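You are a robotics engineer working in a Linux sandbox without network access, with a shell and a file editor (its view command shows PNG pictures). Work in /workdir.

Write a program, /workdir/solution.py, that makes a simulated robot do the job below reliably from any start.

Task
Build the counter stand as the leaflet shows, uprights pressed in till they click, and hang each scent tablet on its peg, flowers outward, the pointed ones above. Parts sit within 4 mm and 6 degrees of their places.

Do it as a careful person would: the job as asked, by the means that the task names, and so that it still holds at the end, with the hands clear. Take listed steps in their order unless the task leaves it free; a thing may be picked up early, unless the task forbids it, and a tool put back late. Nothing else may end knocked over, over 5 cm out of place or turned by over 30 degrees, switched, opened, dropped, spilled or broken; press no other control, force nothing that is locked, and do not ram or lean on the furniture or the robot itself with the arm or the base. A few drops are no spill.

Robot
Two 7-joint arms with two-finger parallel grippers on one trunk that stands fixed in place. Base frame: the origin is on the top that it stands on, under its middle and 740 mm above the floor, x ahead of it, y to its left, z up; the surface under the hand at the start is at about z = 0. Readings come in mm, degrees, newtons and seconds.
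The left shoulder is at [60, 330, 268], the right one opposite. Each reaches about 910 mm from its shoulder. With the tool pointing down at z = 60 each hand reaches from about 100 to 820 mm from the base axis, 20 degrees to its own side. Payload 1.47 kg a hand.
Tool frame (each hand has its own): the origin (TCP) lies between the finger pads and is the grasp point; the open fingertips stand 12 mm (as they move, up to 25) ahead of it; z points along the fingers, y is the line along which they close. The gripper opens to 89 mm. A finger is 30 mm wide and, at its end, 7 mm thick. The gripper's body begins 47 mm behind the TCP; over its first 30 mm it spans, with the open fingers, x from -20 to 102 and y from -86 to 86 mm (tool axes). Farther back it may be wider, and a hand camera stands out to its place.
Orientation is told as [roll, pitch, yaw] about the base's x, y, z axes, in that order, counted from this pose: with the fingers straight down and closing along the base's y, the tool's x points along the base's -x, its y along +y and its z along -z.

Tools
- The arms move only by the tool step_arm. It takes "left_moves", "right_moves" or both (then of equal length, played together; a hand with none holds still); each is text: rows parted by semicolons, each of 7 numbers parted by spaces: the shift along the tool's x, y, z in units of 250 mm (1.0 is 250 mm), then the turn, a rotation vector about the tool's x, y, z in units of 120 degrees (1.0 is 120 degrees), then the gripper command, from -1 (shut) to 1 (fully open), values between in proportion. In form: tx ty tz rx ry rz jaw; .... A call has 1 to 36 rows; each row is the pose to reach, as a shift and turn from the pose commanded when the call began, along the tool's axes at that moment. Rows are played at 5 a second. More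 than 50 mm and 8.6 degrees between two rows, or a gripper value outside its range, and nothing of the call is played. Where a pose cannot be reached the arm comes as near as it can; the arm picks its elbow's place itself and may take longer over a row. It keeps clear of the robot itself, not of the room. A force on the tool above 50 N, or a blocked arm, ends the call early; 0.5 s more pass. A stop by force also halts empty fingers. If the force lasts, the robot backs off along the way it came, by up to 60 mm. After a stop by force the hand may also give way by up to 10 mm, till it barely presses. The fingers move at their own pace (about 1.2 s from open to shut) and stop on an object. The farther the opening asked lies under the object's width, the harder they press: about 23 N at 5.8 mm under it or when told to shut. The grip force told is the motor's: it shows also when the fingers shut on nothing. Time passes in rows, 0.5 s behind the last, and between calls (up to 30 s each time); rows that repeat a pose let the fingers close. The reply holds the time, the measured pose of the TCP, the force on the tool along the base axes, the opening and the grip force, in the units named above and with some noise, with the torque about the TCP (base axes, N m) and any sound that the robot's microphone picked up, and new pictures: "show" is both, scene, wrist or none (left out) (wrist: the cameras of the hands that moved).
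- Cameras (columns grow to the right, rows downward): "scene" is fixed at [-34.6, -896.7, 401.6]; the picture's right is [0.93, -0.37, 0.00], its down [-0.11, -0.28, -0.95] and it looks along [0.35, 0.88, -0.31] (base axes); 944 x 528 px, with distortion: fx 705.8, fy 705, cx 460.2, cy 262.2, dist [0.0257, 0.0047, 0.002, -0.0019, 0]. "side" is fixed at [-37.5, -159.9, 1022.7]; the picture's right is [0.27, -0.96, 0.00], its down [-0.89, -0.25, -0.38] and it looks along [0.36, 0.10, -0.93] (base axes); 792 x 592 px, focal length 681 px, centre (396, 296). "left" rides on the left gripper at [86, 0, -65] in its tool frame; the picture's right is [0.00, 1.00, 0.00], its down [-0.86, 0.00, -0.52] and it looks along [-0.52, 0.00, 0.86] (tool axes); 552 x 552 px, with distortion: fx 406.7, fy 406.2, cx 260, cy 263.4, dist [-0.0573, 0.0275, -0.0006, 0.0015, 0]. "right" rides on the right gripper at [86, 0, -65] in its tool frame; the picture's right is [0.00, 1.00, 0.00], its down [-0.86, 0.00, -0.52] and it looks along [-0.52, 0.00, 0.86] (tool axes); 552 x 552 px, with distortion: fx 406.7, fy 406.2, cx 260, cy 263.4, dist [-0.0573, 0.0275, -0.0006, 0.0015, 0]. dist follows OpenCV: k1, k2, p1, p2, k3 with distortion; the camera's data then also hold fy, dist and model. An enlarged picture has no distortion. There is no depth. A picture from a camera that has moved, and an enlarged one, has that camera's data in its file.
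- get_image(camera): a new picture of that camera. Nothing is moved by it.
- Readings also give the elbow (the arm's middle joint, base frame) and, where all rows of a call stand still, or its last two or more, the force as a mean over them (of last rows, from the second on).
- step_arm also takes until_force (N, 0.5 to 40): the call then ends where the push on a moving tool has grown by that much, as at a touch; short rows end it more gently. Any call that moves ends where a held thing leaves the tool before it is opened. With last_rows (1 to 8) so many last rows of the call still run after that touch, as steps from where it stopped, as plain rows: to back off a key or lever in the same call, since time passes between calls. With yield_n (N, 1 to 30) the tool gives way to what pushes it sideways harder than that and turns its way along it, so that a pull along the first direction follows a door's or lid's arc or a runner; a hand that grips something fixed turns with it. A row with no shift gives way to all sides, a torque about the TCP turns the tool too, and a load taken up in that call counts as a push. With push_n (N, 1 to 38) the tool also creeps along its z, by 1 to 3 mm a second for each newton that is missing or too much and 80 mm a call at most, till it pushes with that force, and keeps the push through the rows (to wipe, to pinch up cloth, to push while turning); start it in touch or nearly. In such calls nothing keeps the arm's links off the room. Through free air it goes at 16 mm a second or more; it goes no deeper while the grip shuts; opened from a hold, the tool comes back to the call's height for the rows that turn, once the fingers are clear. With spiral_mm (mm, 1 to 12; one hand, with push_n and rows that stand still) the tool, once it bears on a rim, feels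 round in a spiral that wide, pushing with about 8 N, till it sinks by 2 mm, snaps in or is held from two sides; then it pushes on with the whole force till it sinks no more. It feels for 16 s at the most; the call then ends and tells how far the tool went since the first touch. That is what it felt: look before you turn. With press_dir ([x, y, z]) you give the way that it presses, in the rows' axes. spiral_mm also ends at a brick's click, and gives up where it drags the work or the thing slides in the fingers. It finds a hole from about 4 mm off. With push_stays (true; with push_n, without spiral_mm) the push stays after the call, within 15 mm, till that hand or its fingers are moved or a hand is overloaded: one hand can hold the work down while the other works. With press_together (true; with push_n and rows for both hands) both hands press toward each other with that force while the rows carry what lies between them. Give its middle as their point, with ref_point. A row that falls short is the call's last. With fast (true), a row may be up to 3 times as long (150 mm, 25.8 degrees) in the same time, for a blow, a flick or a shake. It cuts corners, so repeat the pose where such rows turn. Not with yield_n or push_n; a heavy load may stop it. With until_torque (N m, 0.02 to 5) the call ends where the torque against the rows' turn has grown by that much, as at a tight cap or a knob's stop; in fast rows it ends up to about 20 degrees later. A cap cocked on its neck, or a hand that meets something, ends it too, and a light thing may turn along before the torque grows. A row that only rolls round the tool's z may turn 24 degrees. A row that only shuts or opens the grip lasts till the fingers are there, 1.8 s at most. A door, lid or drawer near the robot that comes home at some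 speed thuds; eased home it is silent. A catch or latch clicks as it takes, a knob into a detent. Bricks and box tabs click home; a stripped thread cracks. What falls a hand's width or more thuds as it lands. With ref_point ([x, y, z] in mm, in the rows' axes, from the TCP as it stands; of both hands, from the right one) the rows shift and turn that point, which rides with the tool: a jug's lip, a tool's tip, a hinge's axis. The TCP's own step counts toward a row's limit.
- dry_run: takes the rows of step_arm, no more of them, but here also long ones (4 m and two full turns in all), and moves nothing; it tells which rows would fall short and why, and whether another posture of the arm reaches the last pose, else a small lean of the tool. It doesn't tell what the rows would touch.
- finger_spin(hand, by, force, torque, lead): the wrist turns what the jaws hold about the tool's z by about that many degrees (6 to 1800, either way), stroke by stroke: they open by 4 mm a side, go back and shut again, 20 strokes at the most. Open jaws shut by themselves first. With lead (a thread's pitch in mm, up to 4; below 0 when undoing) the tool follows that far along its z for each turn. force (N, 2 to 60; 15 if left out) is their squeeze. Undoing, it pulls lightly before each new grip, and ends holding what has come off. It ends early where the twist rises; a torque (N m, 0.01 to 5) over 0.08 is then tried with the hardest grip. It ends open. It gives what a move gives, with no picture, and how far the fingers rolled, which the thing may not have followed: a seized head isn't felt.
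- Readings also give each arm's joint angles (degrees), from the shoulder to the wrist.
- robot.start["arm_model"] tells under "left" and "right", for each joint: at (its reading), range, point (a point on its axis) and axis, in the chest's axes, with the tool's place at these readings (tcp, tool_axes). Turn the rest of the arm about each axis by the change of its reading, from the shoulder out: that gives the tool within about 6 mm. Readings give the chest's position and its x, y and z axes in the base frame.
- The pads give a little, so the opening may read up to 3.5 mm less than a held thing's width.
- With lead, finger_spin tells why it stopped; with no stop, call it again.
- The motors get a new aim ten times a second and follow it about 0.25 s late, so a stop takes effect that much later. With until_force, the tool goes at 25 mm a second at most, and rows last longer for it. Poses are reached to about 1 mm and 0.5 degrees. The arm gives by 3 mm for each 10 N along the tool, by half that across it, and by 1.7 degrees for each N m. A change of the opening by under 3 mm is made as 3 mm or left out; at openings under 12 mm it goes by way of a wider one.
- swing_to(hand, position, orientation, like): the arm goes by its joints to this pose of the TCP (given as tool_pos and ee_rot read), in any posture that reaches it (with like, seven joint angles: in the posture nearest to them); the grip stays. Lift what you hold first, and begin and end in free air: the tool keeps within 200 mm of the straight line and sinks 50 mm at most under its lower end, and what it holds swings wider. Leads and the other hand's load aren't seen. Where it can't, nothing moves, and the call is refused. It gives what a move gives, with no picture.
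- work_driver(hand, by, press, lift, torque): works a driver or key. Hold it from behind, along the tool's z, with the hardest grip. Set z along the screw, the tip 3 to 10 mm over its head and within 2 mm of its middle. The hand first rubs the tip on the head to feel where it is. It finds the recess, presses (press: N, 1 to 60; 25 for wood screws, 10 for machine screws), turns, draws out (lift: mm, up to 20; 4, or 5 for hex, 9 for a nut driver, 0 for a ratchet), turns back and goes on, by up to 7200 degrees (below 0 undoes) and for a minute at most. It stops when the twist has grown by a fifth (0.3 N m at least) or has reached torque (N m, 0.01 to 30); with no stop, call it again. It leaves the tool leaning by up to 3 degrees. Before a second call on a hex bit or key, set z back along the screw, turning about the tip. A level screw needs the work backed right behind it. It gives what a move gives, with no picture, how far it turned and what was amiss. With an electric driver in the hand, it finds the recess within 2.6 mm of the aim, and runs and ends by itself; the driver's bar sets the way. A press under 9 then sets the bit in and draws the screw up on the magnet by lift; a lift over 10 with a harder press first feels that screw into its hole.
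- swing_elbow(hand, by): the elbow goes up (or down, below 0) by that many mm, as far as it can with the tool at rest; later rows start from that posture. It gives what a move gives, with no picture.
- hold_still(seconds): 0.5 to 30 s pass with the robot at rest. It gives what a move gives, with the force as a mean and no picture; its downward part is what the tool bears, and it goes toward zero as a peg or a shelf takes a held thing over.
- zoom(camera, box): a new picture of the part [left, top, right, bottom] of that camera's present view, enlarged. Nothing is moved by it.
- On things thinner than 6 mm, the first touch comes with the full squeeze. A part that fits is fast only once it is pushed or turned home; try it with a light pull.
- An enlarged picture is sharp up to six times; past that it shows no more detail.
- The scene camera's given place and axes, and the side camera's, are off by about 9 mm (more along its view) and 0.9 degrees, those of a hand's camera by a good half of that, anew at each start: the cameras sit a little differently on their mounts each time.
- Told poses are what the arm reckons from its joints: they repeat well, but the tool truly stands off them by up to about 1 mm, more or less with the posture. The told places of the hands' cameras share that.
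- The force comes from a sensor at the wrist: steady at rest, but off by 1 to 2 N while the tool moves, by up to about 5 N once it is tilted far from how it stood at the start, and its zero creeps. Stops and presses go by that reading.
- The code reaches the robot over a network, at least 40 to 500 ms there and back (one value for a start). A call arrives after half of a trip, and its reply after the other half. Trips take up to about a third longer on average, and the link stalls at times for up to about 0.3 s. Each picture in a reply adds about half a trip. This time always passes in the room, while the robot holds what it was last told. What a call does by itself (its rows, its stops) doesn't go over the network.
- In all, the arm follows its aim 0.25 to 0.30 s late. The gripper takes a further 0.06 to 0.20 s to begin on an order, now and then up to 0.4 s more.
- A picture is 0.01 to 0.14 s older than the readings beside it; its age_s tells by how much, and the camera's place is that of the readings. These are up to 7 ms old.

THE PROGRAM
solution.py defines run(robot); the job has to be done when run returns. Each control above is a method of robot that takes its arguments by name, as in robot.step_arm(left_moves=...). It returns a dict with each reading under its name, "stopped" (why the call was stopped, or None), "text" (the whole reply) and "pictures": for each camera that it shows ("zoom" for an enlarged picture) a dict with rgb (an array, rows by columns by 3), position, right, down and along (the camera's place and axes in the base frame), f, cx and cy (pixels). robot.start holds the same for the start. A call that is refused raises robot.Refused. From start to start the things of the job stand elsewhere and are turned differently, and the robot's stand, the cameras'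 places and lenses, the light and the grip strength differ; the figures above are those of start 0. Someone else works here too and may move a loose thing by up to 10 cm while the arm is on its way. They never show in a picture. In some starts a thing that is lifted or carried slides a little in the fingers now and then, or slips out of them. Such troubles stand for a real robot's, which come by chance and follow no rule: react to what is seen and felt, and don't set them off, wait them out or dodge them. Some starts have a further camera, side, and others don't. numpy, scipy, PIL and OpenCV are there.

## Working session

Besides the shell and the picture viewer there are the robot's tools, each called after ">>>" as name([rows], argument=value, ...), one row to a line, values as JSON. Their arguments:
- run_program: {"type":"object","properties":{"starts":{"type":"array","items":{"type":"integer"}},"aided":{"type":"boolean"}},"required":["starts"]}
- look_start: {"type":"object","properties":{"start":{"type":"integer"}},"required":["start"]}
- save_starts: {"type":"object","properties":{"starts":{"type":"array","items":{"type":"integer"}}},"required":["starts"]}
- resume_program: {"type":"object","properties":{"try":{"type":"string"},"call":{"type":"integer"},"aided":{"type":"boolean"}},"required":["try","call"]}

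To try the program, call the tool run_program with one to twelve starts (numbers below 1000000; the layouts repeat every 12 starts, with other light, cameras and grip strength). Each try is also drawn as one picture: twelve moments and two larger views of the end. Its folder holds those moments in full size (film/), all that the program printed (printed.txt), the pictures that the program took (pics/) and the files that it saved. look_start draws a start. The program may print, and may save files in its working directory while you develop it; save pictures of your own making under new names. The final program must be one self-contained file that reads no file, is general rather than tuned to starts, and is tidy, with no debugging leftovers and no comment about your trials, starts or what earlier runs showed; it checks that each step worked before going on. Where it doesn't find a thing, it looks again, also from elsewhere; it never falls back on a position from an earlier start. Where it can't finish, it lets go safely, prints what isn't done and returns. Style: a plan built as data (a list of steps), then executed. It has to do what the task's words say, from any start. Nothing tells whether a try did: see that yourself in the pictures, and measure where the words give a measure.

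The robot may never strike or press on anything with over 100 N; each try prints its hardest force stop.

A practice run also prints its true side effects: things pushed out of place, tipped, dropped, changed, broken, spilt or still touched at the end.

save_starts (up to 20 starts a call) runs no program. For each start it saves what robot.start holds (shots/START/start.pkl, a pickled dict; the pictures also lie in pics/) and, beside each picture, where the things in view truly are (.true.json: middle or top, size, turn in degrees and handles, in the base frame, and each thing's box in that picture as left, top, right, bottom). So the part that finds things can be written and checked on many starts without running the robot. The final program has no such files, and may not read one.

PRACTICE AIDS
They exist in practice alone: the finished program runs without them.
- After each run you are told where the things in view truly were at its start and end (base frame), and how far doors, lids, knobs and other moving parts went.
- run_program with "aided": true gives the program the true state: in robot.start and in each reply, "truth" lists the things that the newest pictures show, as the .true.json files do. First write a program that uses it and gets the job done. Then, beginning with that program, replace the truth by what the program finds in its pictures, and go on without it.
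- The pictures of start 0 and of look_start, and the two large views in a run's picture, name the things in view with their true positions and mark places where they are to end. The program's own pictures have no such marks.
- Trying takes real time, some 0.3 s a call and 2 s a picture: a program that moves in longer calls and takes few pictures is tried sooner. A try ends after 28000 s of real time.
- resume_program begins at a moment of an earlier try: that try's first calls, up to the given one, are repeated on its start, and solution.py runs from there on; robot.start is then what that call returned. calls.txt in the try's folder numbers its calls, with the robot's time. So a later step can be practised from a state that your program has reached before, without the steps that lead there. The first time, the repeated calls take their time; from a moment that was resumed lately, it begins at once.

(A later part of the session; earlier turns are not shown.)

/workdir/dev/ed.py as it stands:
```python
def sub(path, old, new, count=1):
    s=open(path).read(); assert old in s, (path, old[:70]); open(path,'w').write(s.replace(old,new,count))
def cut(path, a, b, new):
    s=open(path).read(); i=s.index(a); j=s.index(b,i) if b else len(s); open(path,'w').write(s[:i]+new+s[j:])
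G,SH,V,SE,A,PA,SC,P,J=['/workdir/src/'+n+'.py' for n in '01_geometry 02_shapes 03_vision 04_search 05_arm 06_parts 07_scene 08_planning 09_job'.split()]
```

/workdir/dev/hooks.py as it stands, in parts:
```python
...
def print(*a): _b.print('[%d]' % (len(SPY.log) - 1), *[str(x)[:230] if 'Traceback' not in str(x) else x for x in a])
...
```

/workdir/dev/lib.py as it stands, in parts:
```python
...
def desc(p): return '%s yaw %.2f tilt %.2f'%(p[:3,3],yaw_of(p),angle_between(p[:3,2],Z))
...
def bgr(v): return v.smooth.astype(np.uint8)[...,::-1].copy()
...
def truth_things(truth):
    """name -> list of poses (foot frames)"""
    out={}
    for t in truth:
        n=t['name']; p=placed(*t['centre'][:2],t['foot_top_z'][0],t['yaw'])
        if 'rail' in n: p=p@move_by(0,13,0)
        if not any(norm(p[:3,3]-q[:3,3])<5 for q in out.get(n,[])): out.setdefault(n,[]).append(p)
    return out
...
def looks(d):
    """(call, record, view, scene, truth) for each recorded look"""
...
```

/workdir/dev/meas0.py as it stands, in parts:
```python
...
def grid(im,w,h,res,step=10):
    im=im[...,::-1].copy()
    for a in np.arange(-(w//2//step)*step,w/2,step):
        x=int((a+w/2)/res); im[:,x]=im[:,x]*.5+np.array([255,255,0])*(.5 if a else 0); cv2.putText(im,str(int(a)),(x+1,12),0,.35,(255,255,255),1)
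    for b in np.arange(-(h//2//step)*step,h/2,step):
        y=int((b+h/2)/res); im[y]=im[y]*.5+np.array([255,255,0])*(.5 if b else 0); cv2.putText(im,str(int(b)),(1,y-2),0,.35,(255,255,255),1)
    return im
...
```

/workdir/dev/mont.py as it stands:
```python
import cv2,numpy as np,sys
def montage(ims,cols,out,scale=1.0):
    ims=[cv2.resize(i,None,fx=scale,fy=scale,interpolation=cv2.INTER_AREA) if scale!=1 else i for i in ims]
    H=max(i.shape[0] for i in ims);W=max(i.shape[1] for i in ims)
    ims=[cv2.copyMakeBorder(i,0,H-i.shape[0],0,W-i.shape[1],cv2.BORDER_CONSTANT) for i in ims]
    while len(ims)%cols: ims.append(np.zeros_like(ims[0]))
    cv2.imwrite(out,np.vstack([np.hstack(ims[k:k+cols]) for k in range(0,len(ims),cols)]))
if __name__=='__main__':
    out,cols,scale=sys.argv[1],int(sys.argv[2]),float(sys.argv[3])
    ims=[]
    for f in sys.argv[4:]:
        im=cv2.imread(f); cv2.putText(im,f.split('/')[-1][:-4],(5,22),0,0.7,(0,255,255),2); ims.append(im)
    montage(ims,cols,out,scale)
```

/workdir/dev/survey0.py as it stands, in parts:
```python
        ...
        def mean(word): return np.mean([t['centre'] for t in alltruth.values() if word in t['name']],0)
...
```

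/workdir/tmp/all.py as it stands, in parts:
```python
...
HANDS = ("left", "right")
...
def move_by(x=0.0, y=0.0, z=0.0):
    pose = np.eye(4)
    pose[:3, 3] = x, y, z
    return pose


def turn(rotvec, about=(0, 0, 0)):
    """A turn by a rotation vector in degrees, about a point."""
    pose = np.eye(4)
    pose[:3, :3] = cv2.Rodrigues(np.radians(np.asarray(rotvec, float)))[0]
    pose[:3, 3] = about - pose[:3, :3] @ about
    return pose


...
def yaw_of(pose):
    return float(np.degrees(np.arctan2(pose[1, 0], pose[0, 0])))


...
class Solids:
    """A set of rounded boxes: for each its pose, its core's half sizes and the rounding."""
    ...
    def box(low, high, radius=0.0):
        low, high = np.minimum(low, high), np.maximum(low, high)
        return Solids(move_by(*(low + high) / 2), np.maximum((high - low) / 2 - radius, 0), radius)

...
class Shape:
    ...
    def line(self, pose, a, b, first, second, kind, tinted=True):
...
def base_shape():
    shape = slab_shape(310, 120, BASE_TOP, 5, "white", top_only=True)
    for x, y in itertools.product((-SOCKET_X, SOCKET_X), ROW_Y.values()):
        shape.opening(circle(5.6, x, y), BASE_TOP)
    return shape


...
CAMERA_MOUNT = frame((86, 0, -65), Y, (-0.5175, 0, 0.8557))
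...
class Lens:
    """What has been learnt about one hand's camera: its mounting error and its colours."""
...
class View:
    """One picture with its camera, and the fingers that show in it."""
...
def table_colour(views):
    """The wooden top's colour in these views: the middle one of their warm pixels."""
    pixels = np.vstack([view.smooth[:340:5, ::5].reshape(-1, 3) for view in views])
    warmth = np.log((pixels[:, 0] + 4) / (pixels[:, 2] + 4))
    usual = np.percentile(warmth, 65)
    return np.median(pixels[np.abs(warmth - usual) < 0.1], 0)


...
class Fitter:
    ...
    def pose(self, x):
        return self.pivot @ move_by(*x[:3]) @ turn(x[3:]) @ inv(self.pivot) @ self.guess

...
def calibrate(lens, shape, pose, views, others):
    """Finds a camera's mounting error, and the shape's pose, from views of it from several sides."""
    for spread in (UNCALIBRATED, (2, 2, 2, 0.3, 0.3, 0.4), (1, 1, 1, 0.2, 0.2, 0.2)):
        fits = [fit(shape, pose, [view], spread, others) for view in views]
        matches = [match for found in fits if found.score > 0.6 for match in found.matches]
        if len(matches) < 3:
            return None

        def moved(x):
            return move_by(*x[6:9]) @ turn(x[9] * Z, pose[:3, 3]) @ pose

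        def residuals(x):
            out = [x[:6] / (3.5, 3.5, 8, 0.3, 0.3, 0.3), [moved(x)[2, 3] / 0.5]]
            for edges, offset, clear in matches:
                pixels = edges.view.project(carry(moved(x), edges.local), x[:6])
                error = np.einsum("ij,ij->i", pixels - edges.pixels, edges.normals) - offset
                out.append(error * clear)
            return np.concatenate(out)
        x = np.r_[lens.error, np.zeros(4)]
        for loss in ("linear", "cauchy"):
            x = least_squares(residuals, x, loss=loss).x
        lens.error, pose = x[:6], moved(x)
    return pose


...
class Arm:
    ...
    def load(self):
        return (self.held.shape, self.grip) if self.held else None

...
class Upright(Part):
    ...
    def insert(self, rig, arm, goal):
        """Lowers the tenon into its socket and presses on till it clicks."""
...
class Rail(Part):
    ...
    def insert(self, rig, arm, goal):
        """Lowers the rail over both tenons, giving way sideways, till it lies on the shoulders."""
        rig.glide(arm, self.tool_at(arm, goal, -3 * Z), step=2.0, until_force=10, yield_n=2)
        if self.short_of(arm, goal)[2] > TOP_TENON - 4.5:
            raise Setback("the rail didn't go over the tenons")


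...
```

View /workdir/tmp/a.png

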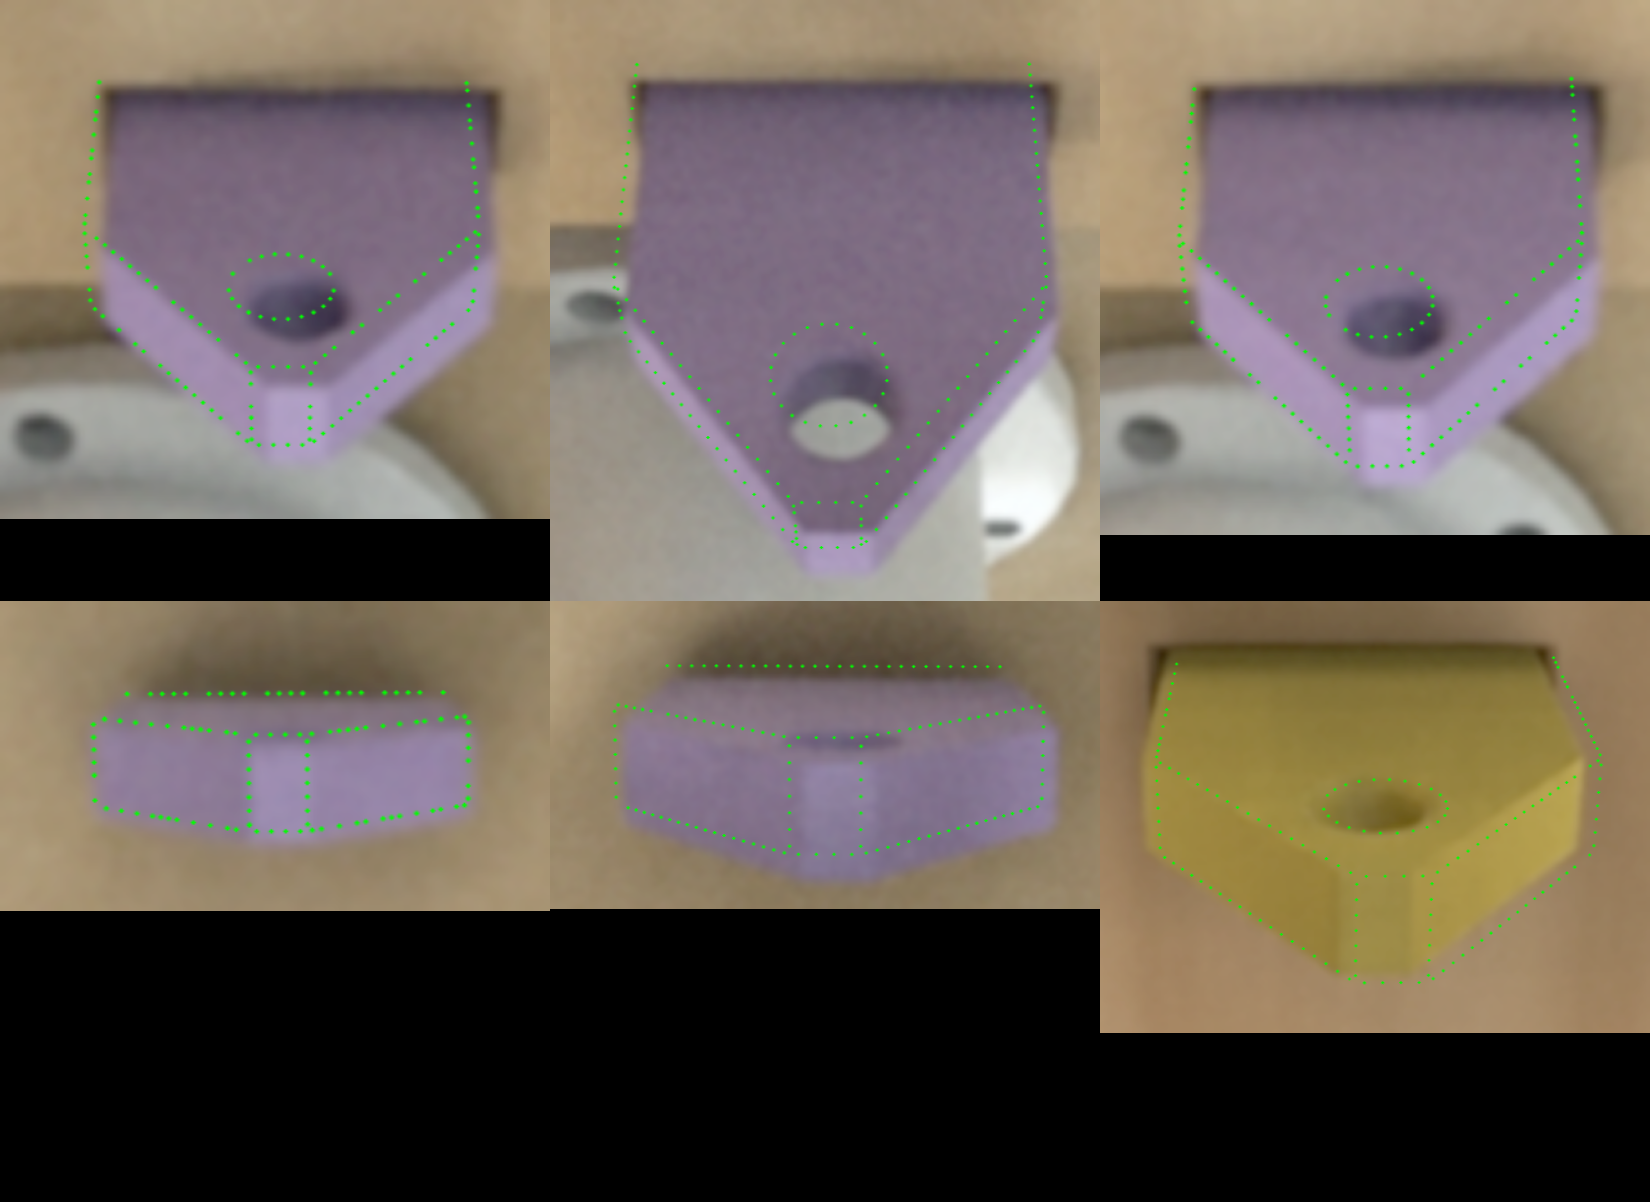

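```bash
cd /workdir; export OMP_NUM_THREADS=1; cat tmp/rep114.txt; cat > dev/t42.py <<'E'
from lib import *
for d in sys.argv[1:]:
    rec=pickle.load(open(glob.glob(f'/workdir/runs/{d}*')[0]+'/rec.pkl','rb')); last={}
    for k,r in rec.items():
        if not np.array_equal(last.get(r['arm']),r['error']): print(d,k,r['arm'],r['error'],desc(r['things']['base'][0]) if r['things']['base'][0] is not None else None); last[r['arm']]=r['error']
    L=pickle.load(open(glob.glob(f'/workdir/runs/{d}*')[0]+'/log.pkl','rb'))
    print([ (t['centre'],t['yaw']) for t in L[0][2]['truth'] if 'base' in t['name']][:1])
E
python3 dev/t42.py 016_start108 011_start96 011_start104 011_start105; cat start0/pics/000_right.json; head -c 1500 shots/0/pics/000_right.true.json
```

```text
016_start108 7 left [0. 0. 0. 0. 0. 0.] None
016_start108 23 left [-4.79 -1.44  4.13 -0.25  0.08  0.55] [353.97 -71.72  -0.19] yaw -87.33 tilt 0.00
016_start108 34 right [0. 0. 0. 0. 0. 0.] [354.04 -71.69  -0.48] yaw -87.33 tilt 0.00
016_start108 50 right [-0.47 -0.65 -8.99  0.4   0.46 -0.23] [353.25 -72.96  -1.34] yaw -87.33 tilt 0.00
016_start108 56 right [-0.07  0.48 -9.37  0.53  0.41 -0.24] [353.11 -72.79  -0.98] yaw -87.30 tilt 0.00
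016_start108 64 left [-4.93 -2.68  4.43 -0.39  0.09  0.56] [353.11 -72.79  -0.98] yaw -87.30 tilt 0.00
016_start108 80 left [-4.31 -1.71  4.52 -0.28  0.04  0.5 ] [354.11 -71.58  -0.44] yaw -87.27 tilt 0.00
016_start108 107 right [-0.06 -0.78 -8.43  0.43  0.4  -0.19] [353.31 -73.06  -1.76] yaw -87.37 tilt 0.00
016_start108 113 right [ 0.16  0.49 -9.02  0.56  0.39 -0.21] [353.1  -72.76  -1.42] yaw -87.32 tilt 0.00
016_start108 121 left [-4.85 -2.8   4.63 -0.41  0.09  0.55] [353.1  -72.76  -1.42] yaw -87.32 tilt 0.00
016_start108 137 left [-5.02 -2.02  4.61 -0.3   0.11  0.55] [354.11 -71.63  -0.83] yaw -87.32 tilt 0.00
016_start108 163 right [-0.06 -0.76 -9.07  0.41  0.41 -0.15] [353.25 -72.71  -0.95] yaw -87.41 tilt 0.00
016_start108 168 right [ 0.27  1.   -9.9   0.59  0.38 -0.17] [353.   -72.57  -0.23] yaw -87.36 tilt 0.00
016_start108 177 left [-5.31 -2.53  4.98 -0.34  0.14  0.56] [353.   -72.57  -0.23] yaw -87.36 tilt 0.00
016_start108 193 left [-4.82 -2.2   5.13 -0.33  0.09  0.46] [354.22 -71.64  -0.98] yaw -87.24 tilt 0.00
016_start108 219 right [  1.56   4.63 -11.76   0.91   0.18  -0.16] [353.1  -73.11   1.85] yaw -87.48 tilt 0.00
016_start108 223 right [  1.38   3.3  -11.52   0.77   0.2   -0.16] [353.15 -73.02   1.49] yaw -87.46 tilt 0.00
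016_start108 255 left [-5.26 -3.02  5.18 -0.42  0.14  0.53] [353.15 -73.02   1.49] yaw -87.46 tilt 0.00
[([354.0, -73.0, 12.0], -87.0)]
011_start96 6 left [0. 0. 0. 0. 0. 0.] None
011_start96 22 left [-5.12 -0.37  0.71 -0.1   0.45 -0.42] [353.46 -73.51  -0.1 ] yaw -87.31 tilt 0.00
011_start96 30 right [0. 0. 0. 0. 0. 0.] [353.51 -73.45  -0.18] yaw -87.30 tilt 0.00
011_start96 46 right [ 3.16 -1.08 13.7  -0.26  0.26 -0.37] [354.54 -73.12   0.03] yaw -87.30 tilt 0.00
011_start96 50 right [ 3.09 -1.13 13.62 -0.27  0.28 -0.37] [354.5  -73.01   0.09] yaw -87.30 tilt 0.00
011_start96 79 left [-5.2  -0.34  0.78 -0.09  0.46 -0.43] [354.5  -73.01   0.09] yaw -87.30 tilt 0.00
[([354.0, -73.0, 12.0], -87.0)]
011_start104 6 left [0. 0. 0. 0. 0. 0.] None
011_start104 22 left [-0.18 -5.75 -4.45  0.22  0.17  0.64] [358.94  76.08  -0.98] yaw -93.76 tilt 0.00
011_start104 33 right [0. 0. 0. 0. 0. 0.] [358.68  75.79  -0.37] yaw -93.82 tilt 0.00
011_start104 49 right [ 0.83 -1.07  7.16  0.32  0.42  0.31] [359.98  73.39  -0.49] yaw -93.86 tilt 0.00
011_start104 54 right [ 0.77 -0.64  7.05  0.37  0.43  0.32] [359.96  73.34  -0.34] yaw -93.90 tilt 0.00
011_start104 59 left [-0.18 -4.97 -5.2   0.3   0.14  0.66] [359.96  73.34  -0.34] yaw -93.90 tilt 0.00
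011_start104 75 left [-0.11 -6.23 -4.4   0.17  0.15  0.54] [358.97  75.92  -1.02] yaw -93.66 tilt 0.00
011_start104 97 right [ 0.83 -1.75  7.56  0.24  0.43  0.31] [359.97  73.36  -0.75] yaw -93.86 tilt 0.00
011_start104 102 right [ 0.65 -1.31  7.46  0.29  0.45  0.31] [359.92  73.44  -0.58] yaw -93.87 tilt 0.00
011_start104 109 left [ 0.34 -5.56 -4.49  0.26  0.11  0.49] [359.92  73.44  -0.58] yaw -93.87 tilt 0.00
[([360.0, 74.0, 12.0], -94.0)]
011_start105 6 left [0. 0. 0. 0. 0. 0.] None
011_start105 22 left [ 1.79  4.41  1.88  0.12  0.36 -0.38] [384.14 -15.98  -0.87] yaw -92.51 tilt 0.00
011_start105 31 right [0. 0. 0. 0. 0. 0.] [383.97 -15.93  -0.8 ] yaw -92.50 tilt 0.00
011_start105 47 right [ -1.63  -5.25 -10.14   0.59   0.14  -0.17] [382.41 -16.69   0.05] yaw -92.53 tilt 0.00
011_start105 52 right [ -1.42  -5.36 -10.13   0.58   0.12  -0.18] [382.41 -16.68   0.08] yaw -92.53 tilt 0.00
011_start105 58 left [ 1.92  3.99  1.84  0.09  0.35 -0.38] [382.41 -16.68   0.08] yaw -92.53 tilt 0.00
[([383.0, -17.0, 12.0], -93.0)]
{"position": [253.1, -194.1, 417.7], "right": [0.0017, 1.0, -0.0003], "down": [0.8559, -0.0013, 0.5172], "along": [0.5172, -0.0012, -0.8559], "f": 406.7, "cx": 260.0, "cy": 263.4, "fy": 406.2, "dist": [-0.0573, 0.0275, -0.0006, 0.0015, 0], "model": "radial", "age_s": 0.025}{"time_s": 0.0, "things": [{"name": "marble stand base", "centre": [354.0, -73.0, 12.0], "size": [310.0, 120.0, 24.0], "yaw": -87.0, "tilt": 0, "foot_top_z": [0.0, 24.0], "box": [216, 67, 556, 212]}, {"name": "plain peg rail", "centre": [145.0, -10.0, 11.0], "size": [300.0, 44.0, 22.0], "yaw": -81.0, "tilt": 0, "foot_top_z": [0.0, 22.0]}, {"name": "arched scent tablet", "centre": [266.0, -389.0, 37.0], "size": [42.0, 10.0, 62.0], "yaw": -99.0, "tilt": 0, "foot_top_z": [6.0, 68.0], "box":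 [-15, 34, 61, 59]}, {"name": "arched scent tablet", "centre": [171.0, -306.0, 37.0], "size": [42.0, 10.0, 62.0], "yaw": -99.0, "tilt": 0, "foot_top_z": [6.0, 68.0]}, {"name": "arched scent tablet", "centre": [329.0, -330.0, 37.0], "size": [42.0, 10.0, 62.0], "yaw": -99.0, "tilt": 0, "foot_top_z": [6.0, 68.0], "box": [76, 108, 136, 137]}, {"name": "arched scent tablet", "centre": [212.0, -381.0, 37.0], "size": [42.0, 10.0, 62.0], "yaw": -99.0, "tilt": 0, "foot_top_z": [6.0, 68.0], "box": [-12, -30, 55, -16]}, {"name": "slotted peg rail", "centre": [527.0, 98.0, 11.0], "size": [300.0, 44.0, 22.0], "yaw": -78.0, "tilt": 0, "foot_top_z": [0.0, 22.0], "box": [375, 268, 556, 328]}, {"name": "pointed scent tablet", "centre": [160.0, -373.0, 37.0], "size": [42.0, 10.0, 62.0], "yaw": -99.0, "tilt": 0, "foot_top_z": [6.0, 68.0]}, {"name": "pointed scent tablet", "centre": [318.0, -398.0, 37.0], "size": [42.0, 10.0, 62.0], "yaw": -99.0, "tilt": 0, "foot_top_z": [6.0, 68.0], "box": [1, 97, 65, 125]}, {"n
```

```bash
cd /workdir; export OMP_NUM_THREADS=1; cat > dev/t43.py <<'E'
from lib import *
ims=[]
for d,kk in (('011_start96',(22,46)),('016_start108',(23,50))):
  for k,r,v,S,truth in looks(d):
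    if k not in kk: continue
    im=bgr(v); print(v.size,r['width'],v.focal,v.middle)
    a=np.hstack([im[280:480,:150],im[280:480,-180:-30]]); a=cv2.resize(a,None,fx=2.7,fy=2.7,interpolation=cv2.INTER_CUBIC); ims.append(np.uint8(255*(a/255.)**.6))
    if k==kk[-1]: break
cv2.imwrite('tmp/a.png',np.vstack([np.hstack(ims[:2]),np.hstack(ims[2:])]))
E
python3 dev/t43.py
```

```text
[552 552] 88.8 [406.7 406.2] [260.  263.4]
[552 552] 88.8 [406.7 406.2] [260.  263.4]
[552 552] 88.8 [406.7 406.2] [260.  263.4]
[552 552] 88.8 [406.7 406.2] [260.  263.4]
```

View /workdir/tmp/a.png

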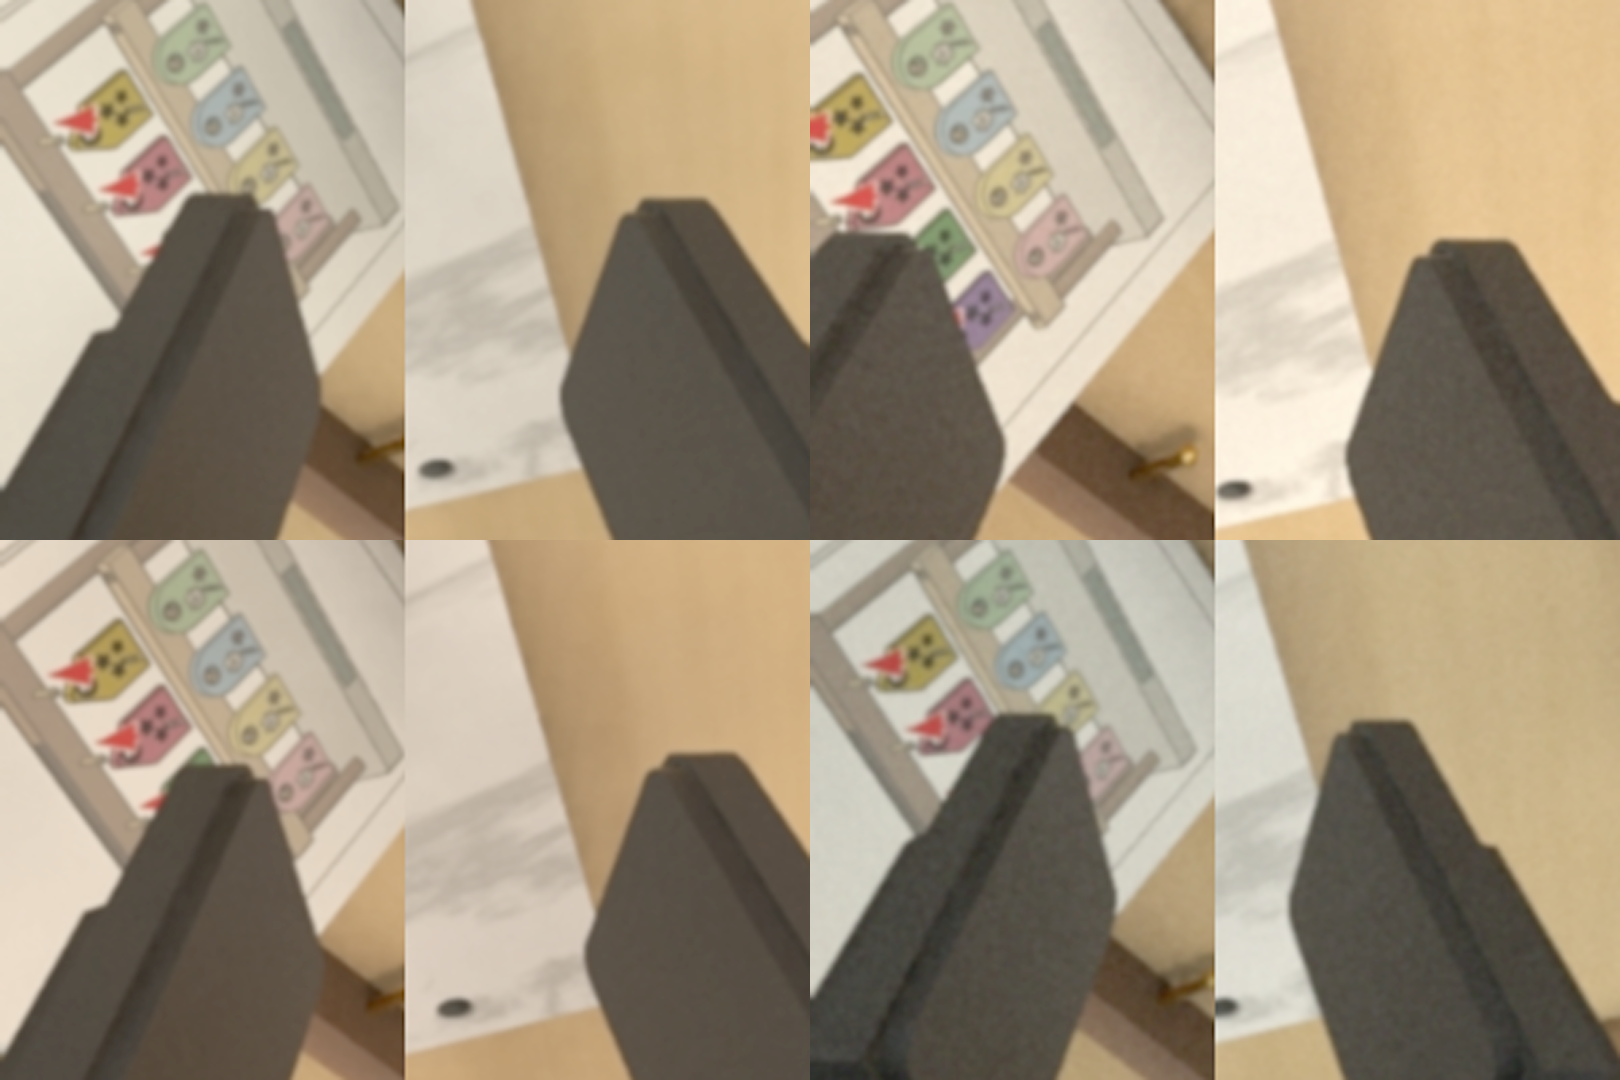

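```bash
cd /workdir; export OMP_NUM_THREADS=1; cat tmp/rep114.txt; cat > dev/t44.py <<'E'
"""collects the first survey's pictures of each logged start"""
from lib import *
out={}
for d in sorted(glob.glob('/workdir/runs/01[016]_*')):
    if not os.path.exists(d+'/log.pkl'): print('no log',d); continue
    L=pickle.load(open(d+'/log.pkl','rb')); pics={'left':[],'right':[]}; truth={}; seq=[]
    for n,kw,r in L[:70]:
        if isinstance(r,dict):
            for t in r.get('truth',[]): truth[(t['name'],tuple(t['centre']))]=t
            if n=='step_arm':
                for h,p in r['pictures'].items():
                    if (h=='left' and not pics['right']) or (h=='right' and len(pics[h])<12 and seq[-1:]!=['x']): pics[h].append((p,r[h+'_grip_width']))
                    elif pics['right']: seq.append('x')
    out[d.split('/')[-1]]=(pics,list(truth.values())); print(d,len(pics['left']),len(pics['right']),len(truth),{w for h in pics for p,w in pics[h]})
pickle.dump(out,open('tmp/surveys.pkl','wb'))
E
python3 dev/t44.py
```

```text
/workdir/runs/010_start3 20 8 16 {88.7}
/workdir/runs/010_start8 10 12 19 {88.7}
/workdir/runs/011_start100 10 12 22 {88.7}
no log /workdir/runs/011_start101
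/workdir/runs/011_start102 22 0 16 {88.9}
no log /workdir/runs/011_start103
/workdir/runs/011_start104 10 12 16 {88.8}
/workdir/runs/011_start105 10 12 23 {88.8}
/workdir/runs/011_start106 10 12 25 {88.8}
/workdir/runs/011_start107 10 12 25 {88.8}
/workdir/runs/011_start96 10 12 23 {88.8}
/workdir/runs/011_start97 10 4 16 {88.7}
no log /workdir/runs/011_start98
no log /workdir/runs/011_start99
/workdir/runs/016_start108 10 12 16 {88.8}
/workdir/runs/016_start109 10 12 16 {88.8}
/workdir/runs/016_start110 10 12 16 {88.8}
/workdir/runs/016_start113 10 12 16 {88.7}
/workdir/runs/016_start114 10 12 16 {88.8}
/workdir/runs/016_start119 10 12 16 {88.8}
```

```bash
cd /workdir; export OMP_NUM_THREADS=1; python3 - <<'E'
import sys; sys.path.insert(0,'dev')
from ed import *
sub(V,"return move_by(*x[6:9]) @ turn(x[9] * Z, pose[:3, 3]) @ pose","return move_by(*x[6:8]) @ turn(x[8] * Z, pose[:3, 3]) @ pose")
sub(V,", [moved(x)[2, 3] / 0.5]]","]")
sub(V,"np.r_[lens.error, np.zeros(4)]","np.r_[lens.error, np.zeros(3)]")
E
cat > dev/cal.py <<'E'
from lib import *
def cams():
    D=pickle.load(open('/workdir/tmp/surveys.pkl','rb'))
    for d,(pics,truth) in D.items():
        for h in HANDS:
            if len(pics[h])<8: continue
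            lens=Lens(); V=[View(dict(p,rgb=cv2.imdecode(p['rgb'],1)),lens,w) for p,w in pics[h][:12 if h=='right' else 10]]
            lens.table=table_colour(V[:4]); yield d,h,lens,V,truth
E
cat > dev/t45.py <<'E'
from cal import *
out=[]
for d,h,lens,V,truth in cams():
    b=truth_things(truth)['marble stand base'][0]; pose=calibrate(lens,base_shape(),b,V[:10],Solids())
    if pose is None: print(d,h,'none'); continue
    print(d,h,lens.error,pose[:2,3]-b[:2,3],round(yaw_of(pose)-yaw_of(b),2),flush=True)
    g=np.stack([v.smooth for v in V]); out.append((d,h,lens.error,np.median(g,0).astype(np.uint8),V[0].focal,V[0].middle,V[0].dist))
pickle.dump(out,open('tmp/fing.pkl','wb'))
E
time python3 dev/t45.py
```

```text
010_start3 left [ 2.62  0.9   7.64  0.32 -0.26  0.42] [-0.22 -0.8 ] 0.09
010_start3 right [-4.55  0.19  4.26  0.35  0.03  0.31] [-0.46  0.1 ] 0.1
010_start8 left [-0.39 -5.18 -3.9  -0.01  0.41  0.33] [-0.38 -0.31] 0.08
010_start8 right [-3.41 -0.2   3.82  0.    0.7  -0.55] [-0.06 -1.57] 0.13
011_start100 left [-1.08 -3.17  0.92 -0.2  -0.39  0.11] [-1.81  0.37] -0.23
011_start100 right [ 0.67 -2.67 -5.44  0.32  0.46 -0.02] [-1.06 -0.44] -0.33
011_start102 left [ 3.06 -1.8  -0.14 -0.32 -0.12 -0.04] [1.03 1.5 ] 0.44
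011_start104 left [-0.18 -4.73 -5.51  0.31  0.14  0.65] [-1.34  1.76] 0.18
011_start104 right [ 0.76 -0.41  6.76  0.38  0.43  0.31] [-0.05 -0.66] 0.1
011_start105 left [ 1.9   4.72  1.16  0.14  0.36 -0.39] [0.96 1.08] 0.52
011_start105 right [ -1.42  -5.42 -10.06   0.58   0.12  -0.18] [-0.58  0.32] 0.47
011_start106 left [-1.61 -2.2   1.33 -0.3  -0.42  0.05] [-1.13  0.61] -0.06
011_start106 right [ 1.66 -4.45 -8.89 -0.38  0.24 -0.16] [-0.53  0.93] 0.02
011_start107 left [-1.12 -2.39  0.75  0.04 -0.04  0.38] [-0.96 -0.83] -0.23
011_start107 right [ 0.36 -2.1   6.83  0.17 -0.45 -0.16] [-0.51 -2.04] -0.22
011_start96 left [-5.2  -0.22  0.63 -0.09  0.46 -0.43] [-0.49 -0.46] -0.3
011_start96 right [ 3.08 -1.18 13.69 -0.27  0.28 -0.37] [ 0.51 -0.01] -0.3
011_start97 left [ 0.06 -2.01  2.36 -0.17  0.35  0.02] [0.38 1.51] -0.35
016_start108 left [-4.91 -2.37  4.03 -0.38  0.09  0.56] [0.02 1.31] -0.34
016_start108 right [ -0.02   1.17 -10.2    0.57   0.41  -0.23] [-0.91  0.24] -0.31
016_start109 left [ 3.02  5.4   4.58 -0.2   0.24  0.24] [0.42 0.81] -0.26
016_start109 right [ 5.34 -2.35 -7.95 -0.37 -0.08 -0.27] [-0.67 -0.63] -0.38
016_start110 left [ 2.36  2.17 11.77 -0.71  0.91 -0.45] [-1.33 -0.65] -0.21
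016_start110 right [ 1.89 -0.67 -6.07  0.12  0.31  0.37] [-0.33 -1.05] -0.14
016_start113 left [-1.92 -1.48  1.63 -0.66 -0.08 -0.37] [-1.03 -1.19] 0.03
016_start113 right [-5.1   0.11 -4.47 -0.61  0.64 -0.31] [-0.59 -2.05] 0.02
016_start114 left [ 1.28 -5.72 -0.91  0.03  0.08  0.53] [-1.54  0.03] 0.16
016_start114 right [-4.76  0.35  3.68 -0.4   0.06  0.26] [0.66 0.98] 0.41
016_start119 left [ 1.09  2.2   1.5   0.17 -0.27  0.04] [ 0.43 -1.41] -0.24
016_start119 right [ 5.    1.07 -5.11  0.22 -0.01  0.58] [ 0.5  -0.01] -0.22
real	1m58.971s
user	1m55.470s
sys	0m1.025s
```

```bash
cd /workdir; export OMP_NUM_THREADS=1; cat > dev/t46.py <<'E'
from lib import *
import matplotlib; matplotlib.use('Agg'); import matplotlib.pyplot as plt
out=pickle.load(open('tmp/fing.pkl','rb')); fig,ax=plt.subplots(2,2,figsize=(15,11))
for d,h,err,g,f,c,dist in out:
    gray=cv2.resize(g.mean(-1).astype(np.float32),None,fx=4,fy=4,interpolation=cv2.INTER_CUBIC)
    dark=np.percentile(gray[1500:],15); light=np.median(gray[1000:1300]); m=np.uint8(gray<(dark+light)/2+4); m[:1000]=0
    cs=cv2.findContours(m,cv2.RETR_EXTERNAL,cv2.CHAIN_APPROX_NONE)[0]; P=(np.vstack([k[:,0] for k in cs if len(k)>400])+.5)/4-.5
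    P=P[(P[:,1]<480)&(P[:,0]>3)&(P[:,0]<548)]
    flat=cv2.undistortPoints(P[:,None].astype(float),np.array([[f[0],0,c[0]],[0,f[1],c[1]],Z]),dist)[:,0]
    cam=CAMERA_MOUNT@move_by(*err[:3])@turn(err[3:]); rays=np.c_[flat,np.ones(len(flat))]@cam[:3,:3].T; e=cam[:3,3]
    for i,s in enumerate((-1,1)):
        r=rays[rays[:,1]*s>0.05]
        q=e+r*((s*44.4-e[1])/r[:,1])[:,None]; ax[0,i].plot(q[:,0],q[:,2],',',color='r' if h=='left' else 'b'); ax[0,i].axis([-25,30,-15,20]); ax[0,i].grid(True)
        q=e+r*((15-e[0])/r[:,0])[:,None]; ax[1,i].plot(q[:,1]*s,q[:,2],',',color='r' if h=='left' else 'b'); ax[1,i].axis([30,65,-12,18]); ax[1,i].grid(True)
plt.tight_layout(); plt.savefig('tmp/a.png',dpi=100)
E
python3 dev/t46.py
```

```text
Traceback (most recent call last):
  File "/workdir/dev/t46.py", line 2, in <module>
    import matplotlib; matplotlib.use('Agg'); import matplotlib.pyplot as plt
    ^^^^^^^^^^^^^^^^^
ModuleNotFoundError: No module named 'matplotlib'
```

View /workdir/tmp/a.png

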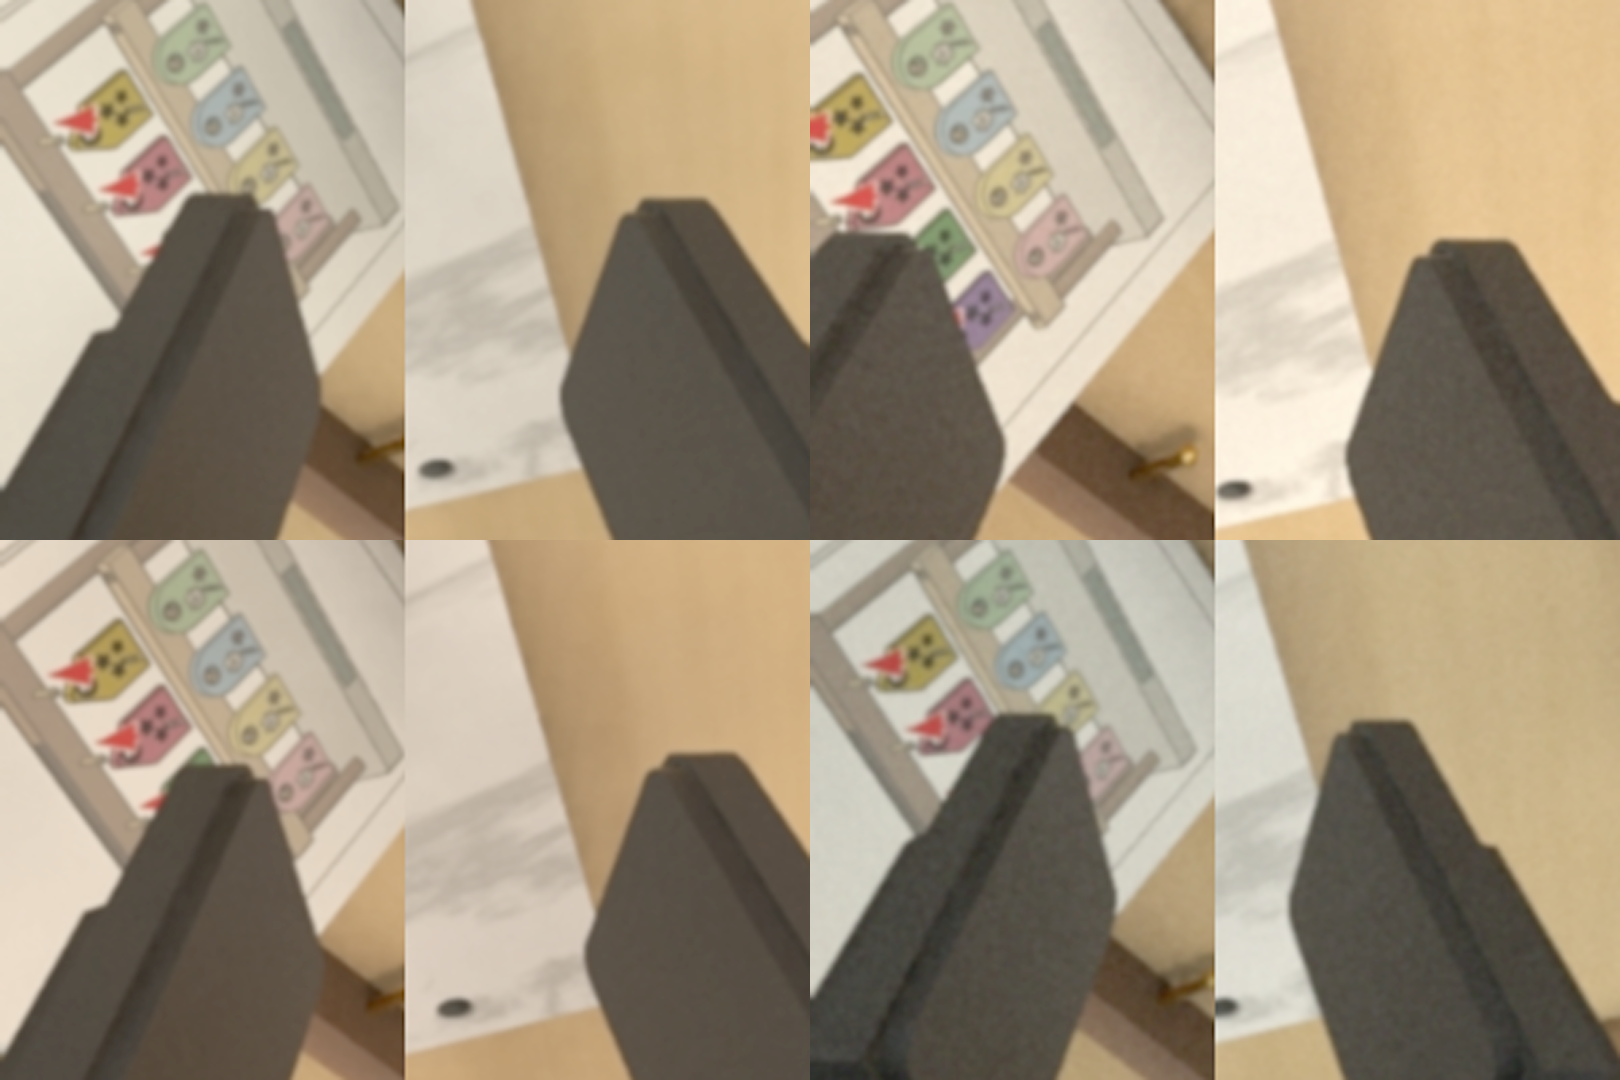

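```bash
cd /workdir; export OMP_NUM_THREADS=1; cat > dev/t46.py <<'E'
from lib import *
class Plot:
    def __init__(s,box,k=14):
        s.b,s.k=box,k; s.im=np.full((35*k,55*k,3),255,np.uint8)
        for x in range(box[0],box[0]+55,5): cv2.line(s.im,((x-box[0])*k,0),((x-box[0])*k,999),(200,200,200)); cv2.putText(s.im,str(x),((x-box[0])*k,12),0,.4,0)
        for y in range(box[1],box[1]-35,-5): cv2.line(s.im,(0,(box[1]-y)*k),(999,(box[1]-y)*k),(200,200,200)); cv2.putText(s.im,str(y),(0,(box[1]-y)*k),0,.4,0)
    def add(s,x,y,col):
        u=np.int32((x-s.b[0])*s.k); v=np.int32((s.b[1]-y)*s.k); ok=(u>=0)&(u<s.im.shape[1])&(v>=0)&(v<s.im.shape[0]); s.im[v[ok],u[ok]]=col
out=pickle.load(open('tmp/fing.pkl','rb')); ax=[[Plot((-25,20)) for _ in 'ab'],[Plot((25,20)) for _ in 'ab']]
for d,h,err,g,f,c,dist in out:
    gray=cv2.resize(g.mean(-1).astype(np.float32),None,fx=4,fy=4,interpolation=cv2.INTER_CUBIC)
    dark=np.percentile(gray[1500:],15); light=np.median(gray[1000:1300]); m=np.uint8(gray<(dark+light)/2+4); m[:1000]=0
    cs=cv2.findContours(m,cv2.RETR_EXTERNAL,cv2.CHAIN_APPROX_NONE)[0]; P=(np.vstack([k[:,0] for k in cs if len(k)>400])+.5)/4-.5
    P=P[(P[:,1]<480)&(P[:,0]>3)&(P[:,0]<548)]
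    flat=cv2.undistortPoints(P[:,None].astype(float),np.array([[f[0],0,c[0]],[0,f[1],c[1]],Z]),dist)[:,0]
    cam=CAMERA_MOUNT@move_by(*err[:3])@turn(err[3:]); rays=np.c_[flat,np.ones(len(flat))]@cam[:3,:3].T; e=cam[:3,3]; col=(0,0,255) if h=='left' else (255,0,0)
    for i,s in enumerate((-1,1)):
        r=rays[rays[:,1]*s>0.05]
        q=e+r*((s*44.4-e[1])/r[:,1])[:,None]; ax[0][i].add(q[:,0],q[:,2],col)
        q=e+r*((15-e[0])/r[:,0])[:,None]; ax[1][i].add(q[:,1]*s,q[:,2],col)
cv2.imwrite('tmp/a.png',np.vstack([np.hstack([p.im for p in row]) for row in ax]))
E
python3 dev/t46.py
```

```text
(no output)
```

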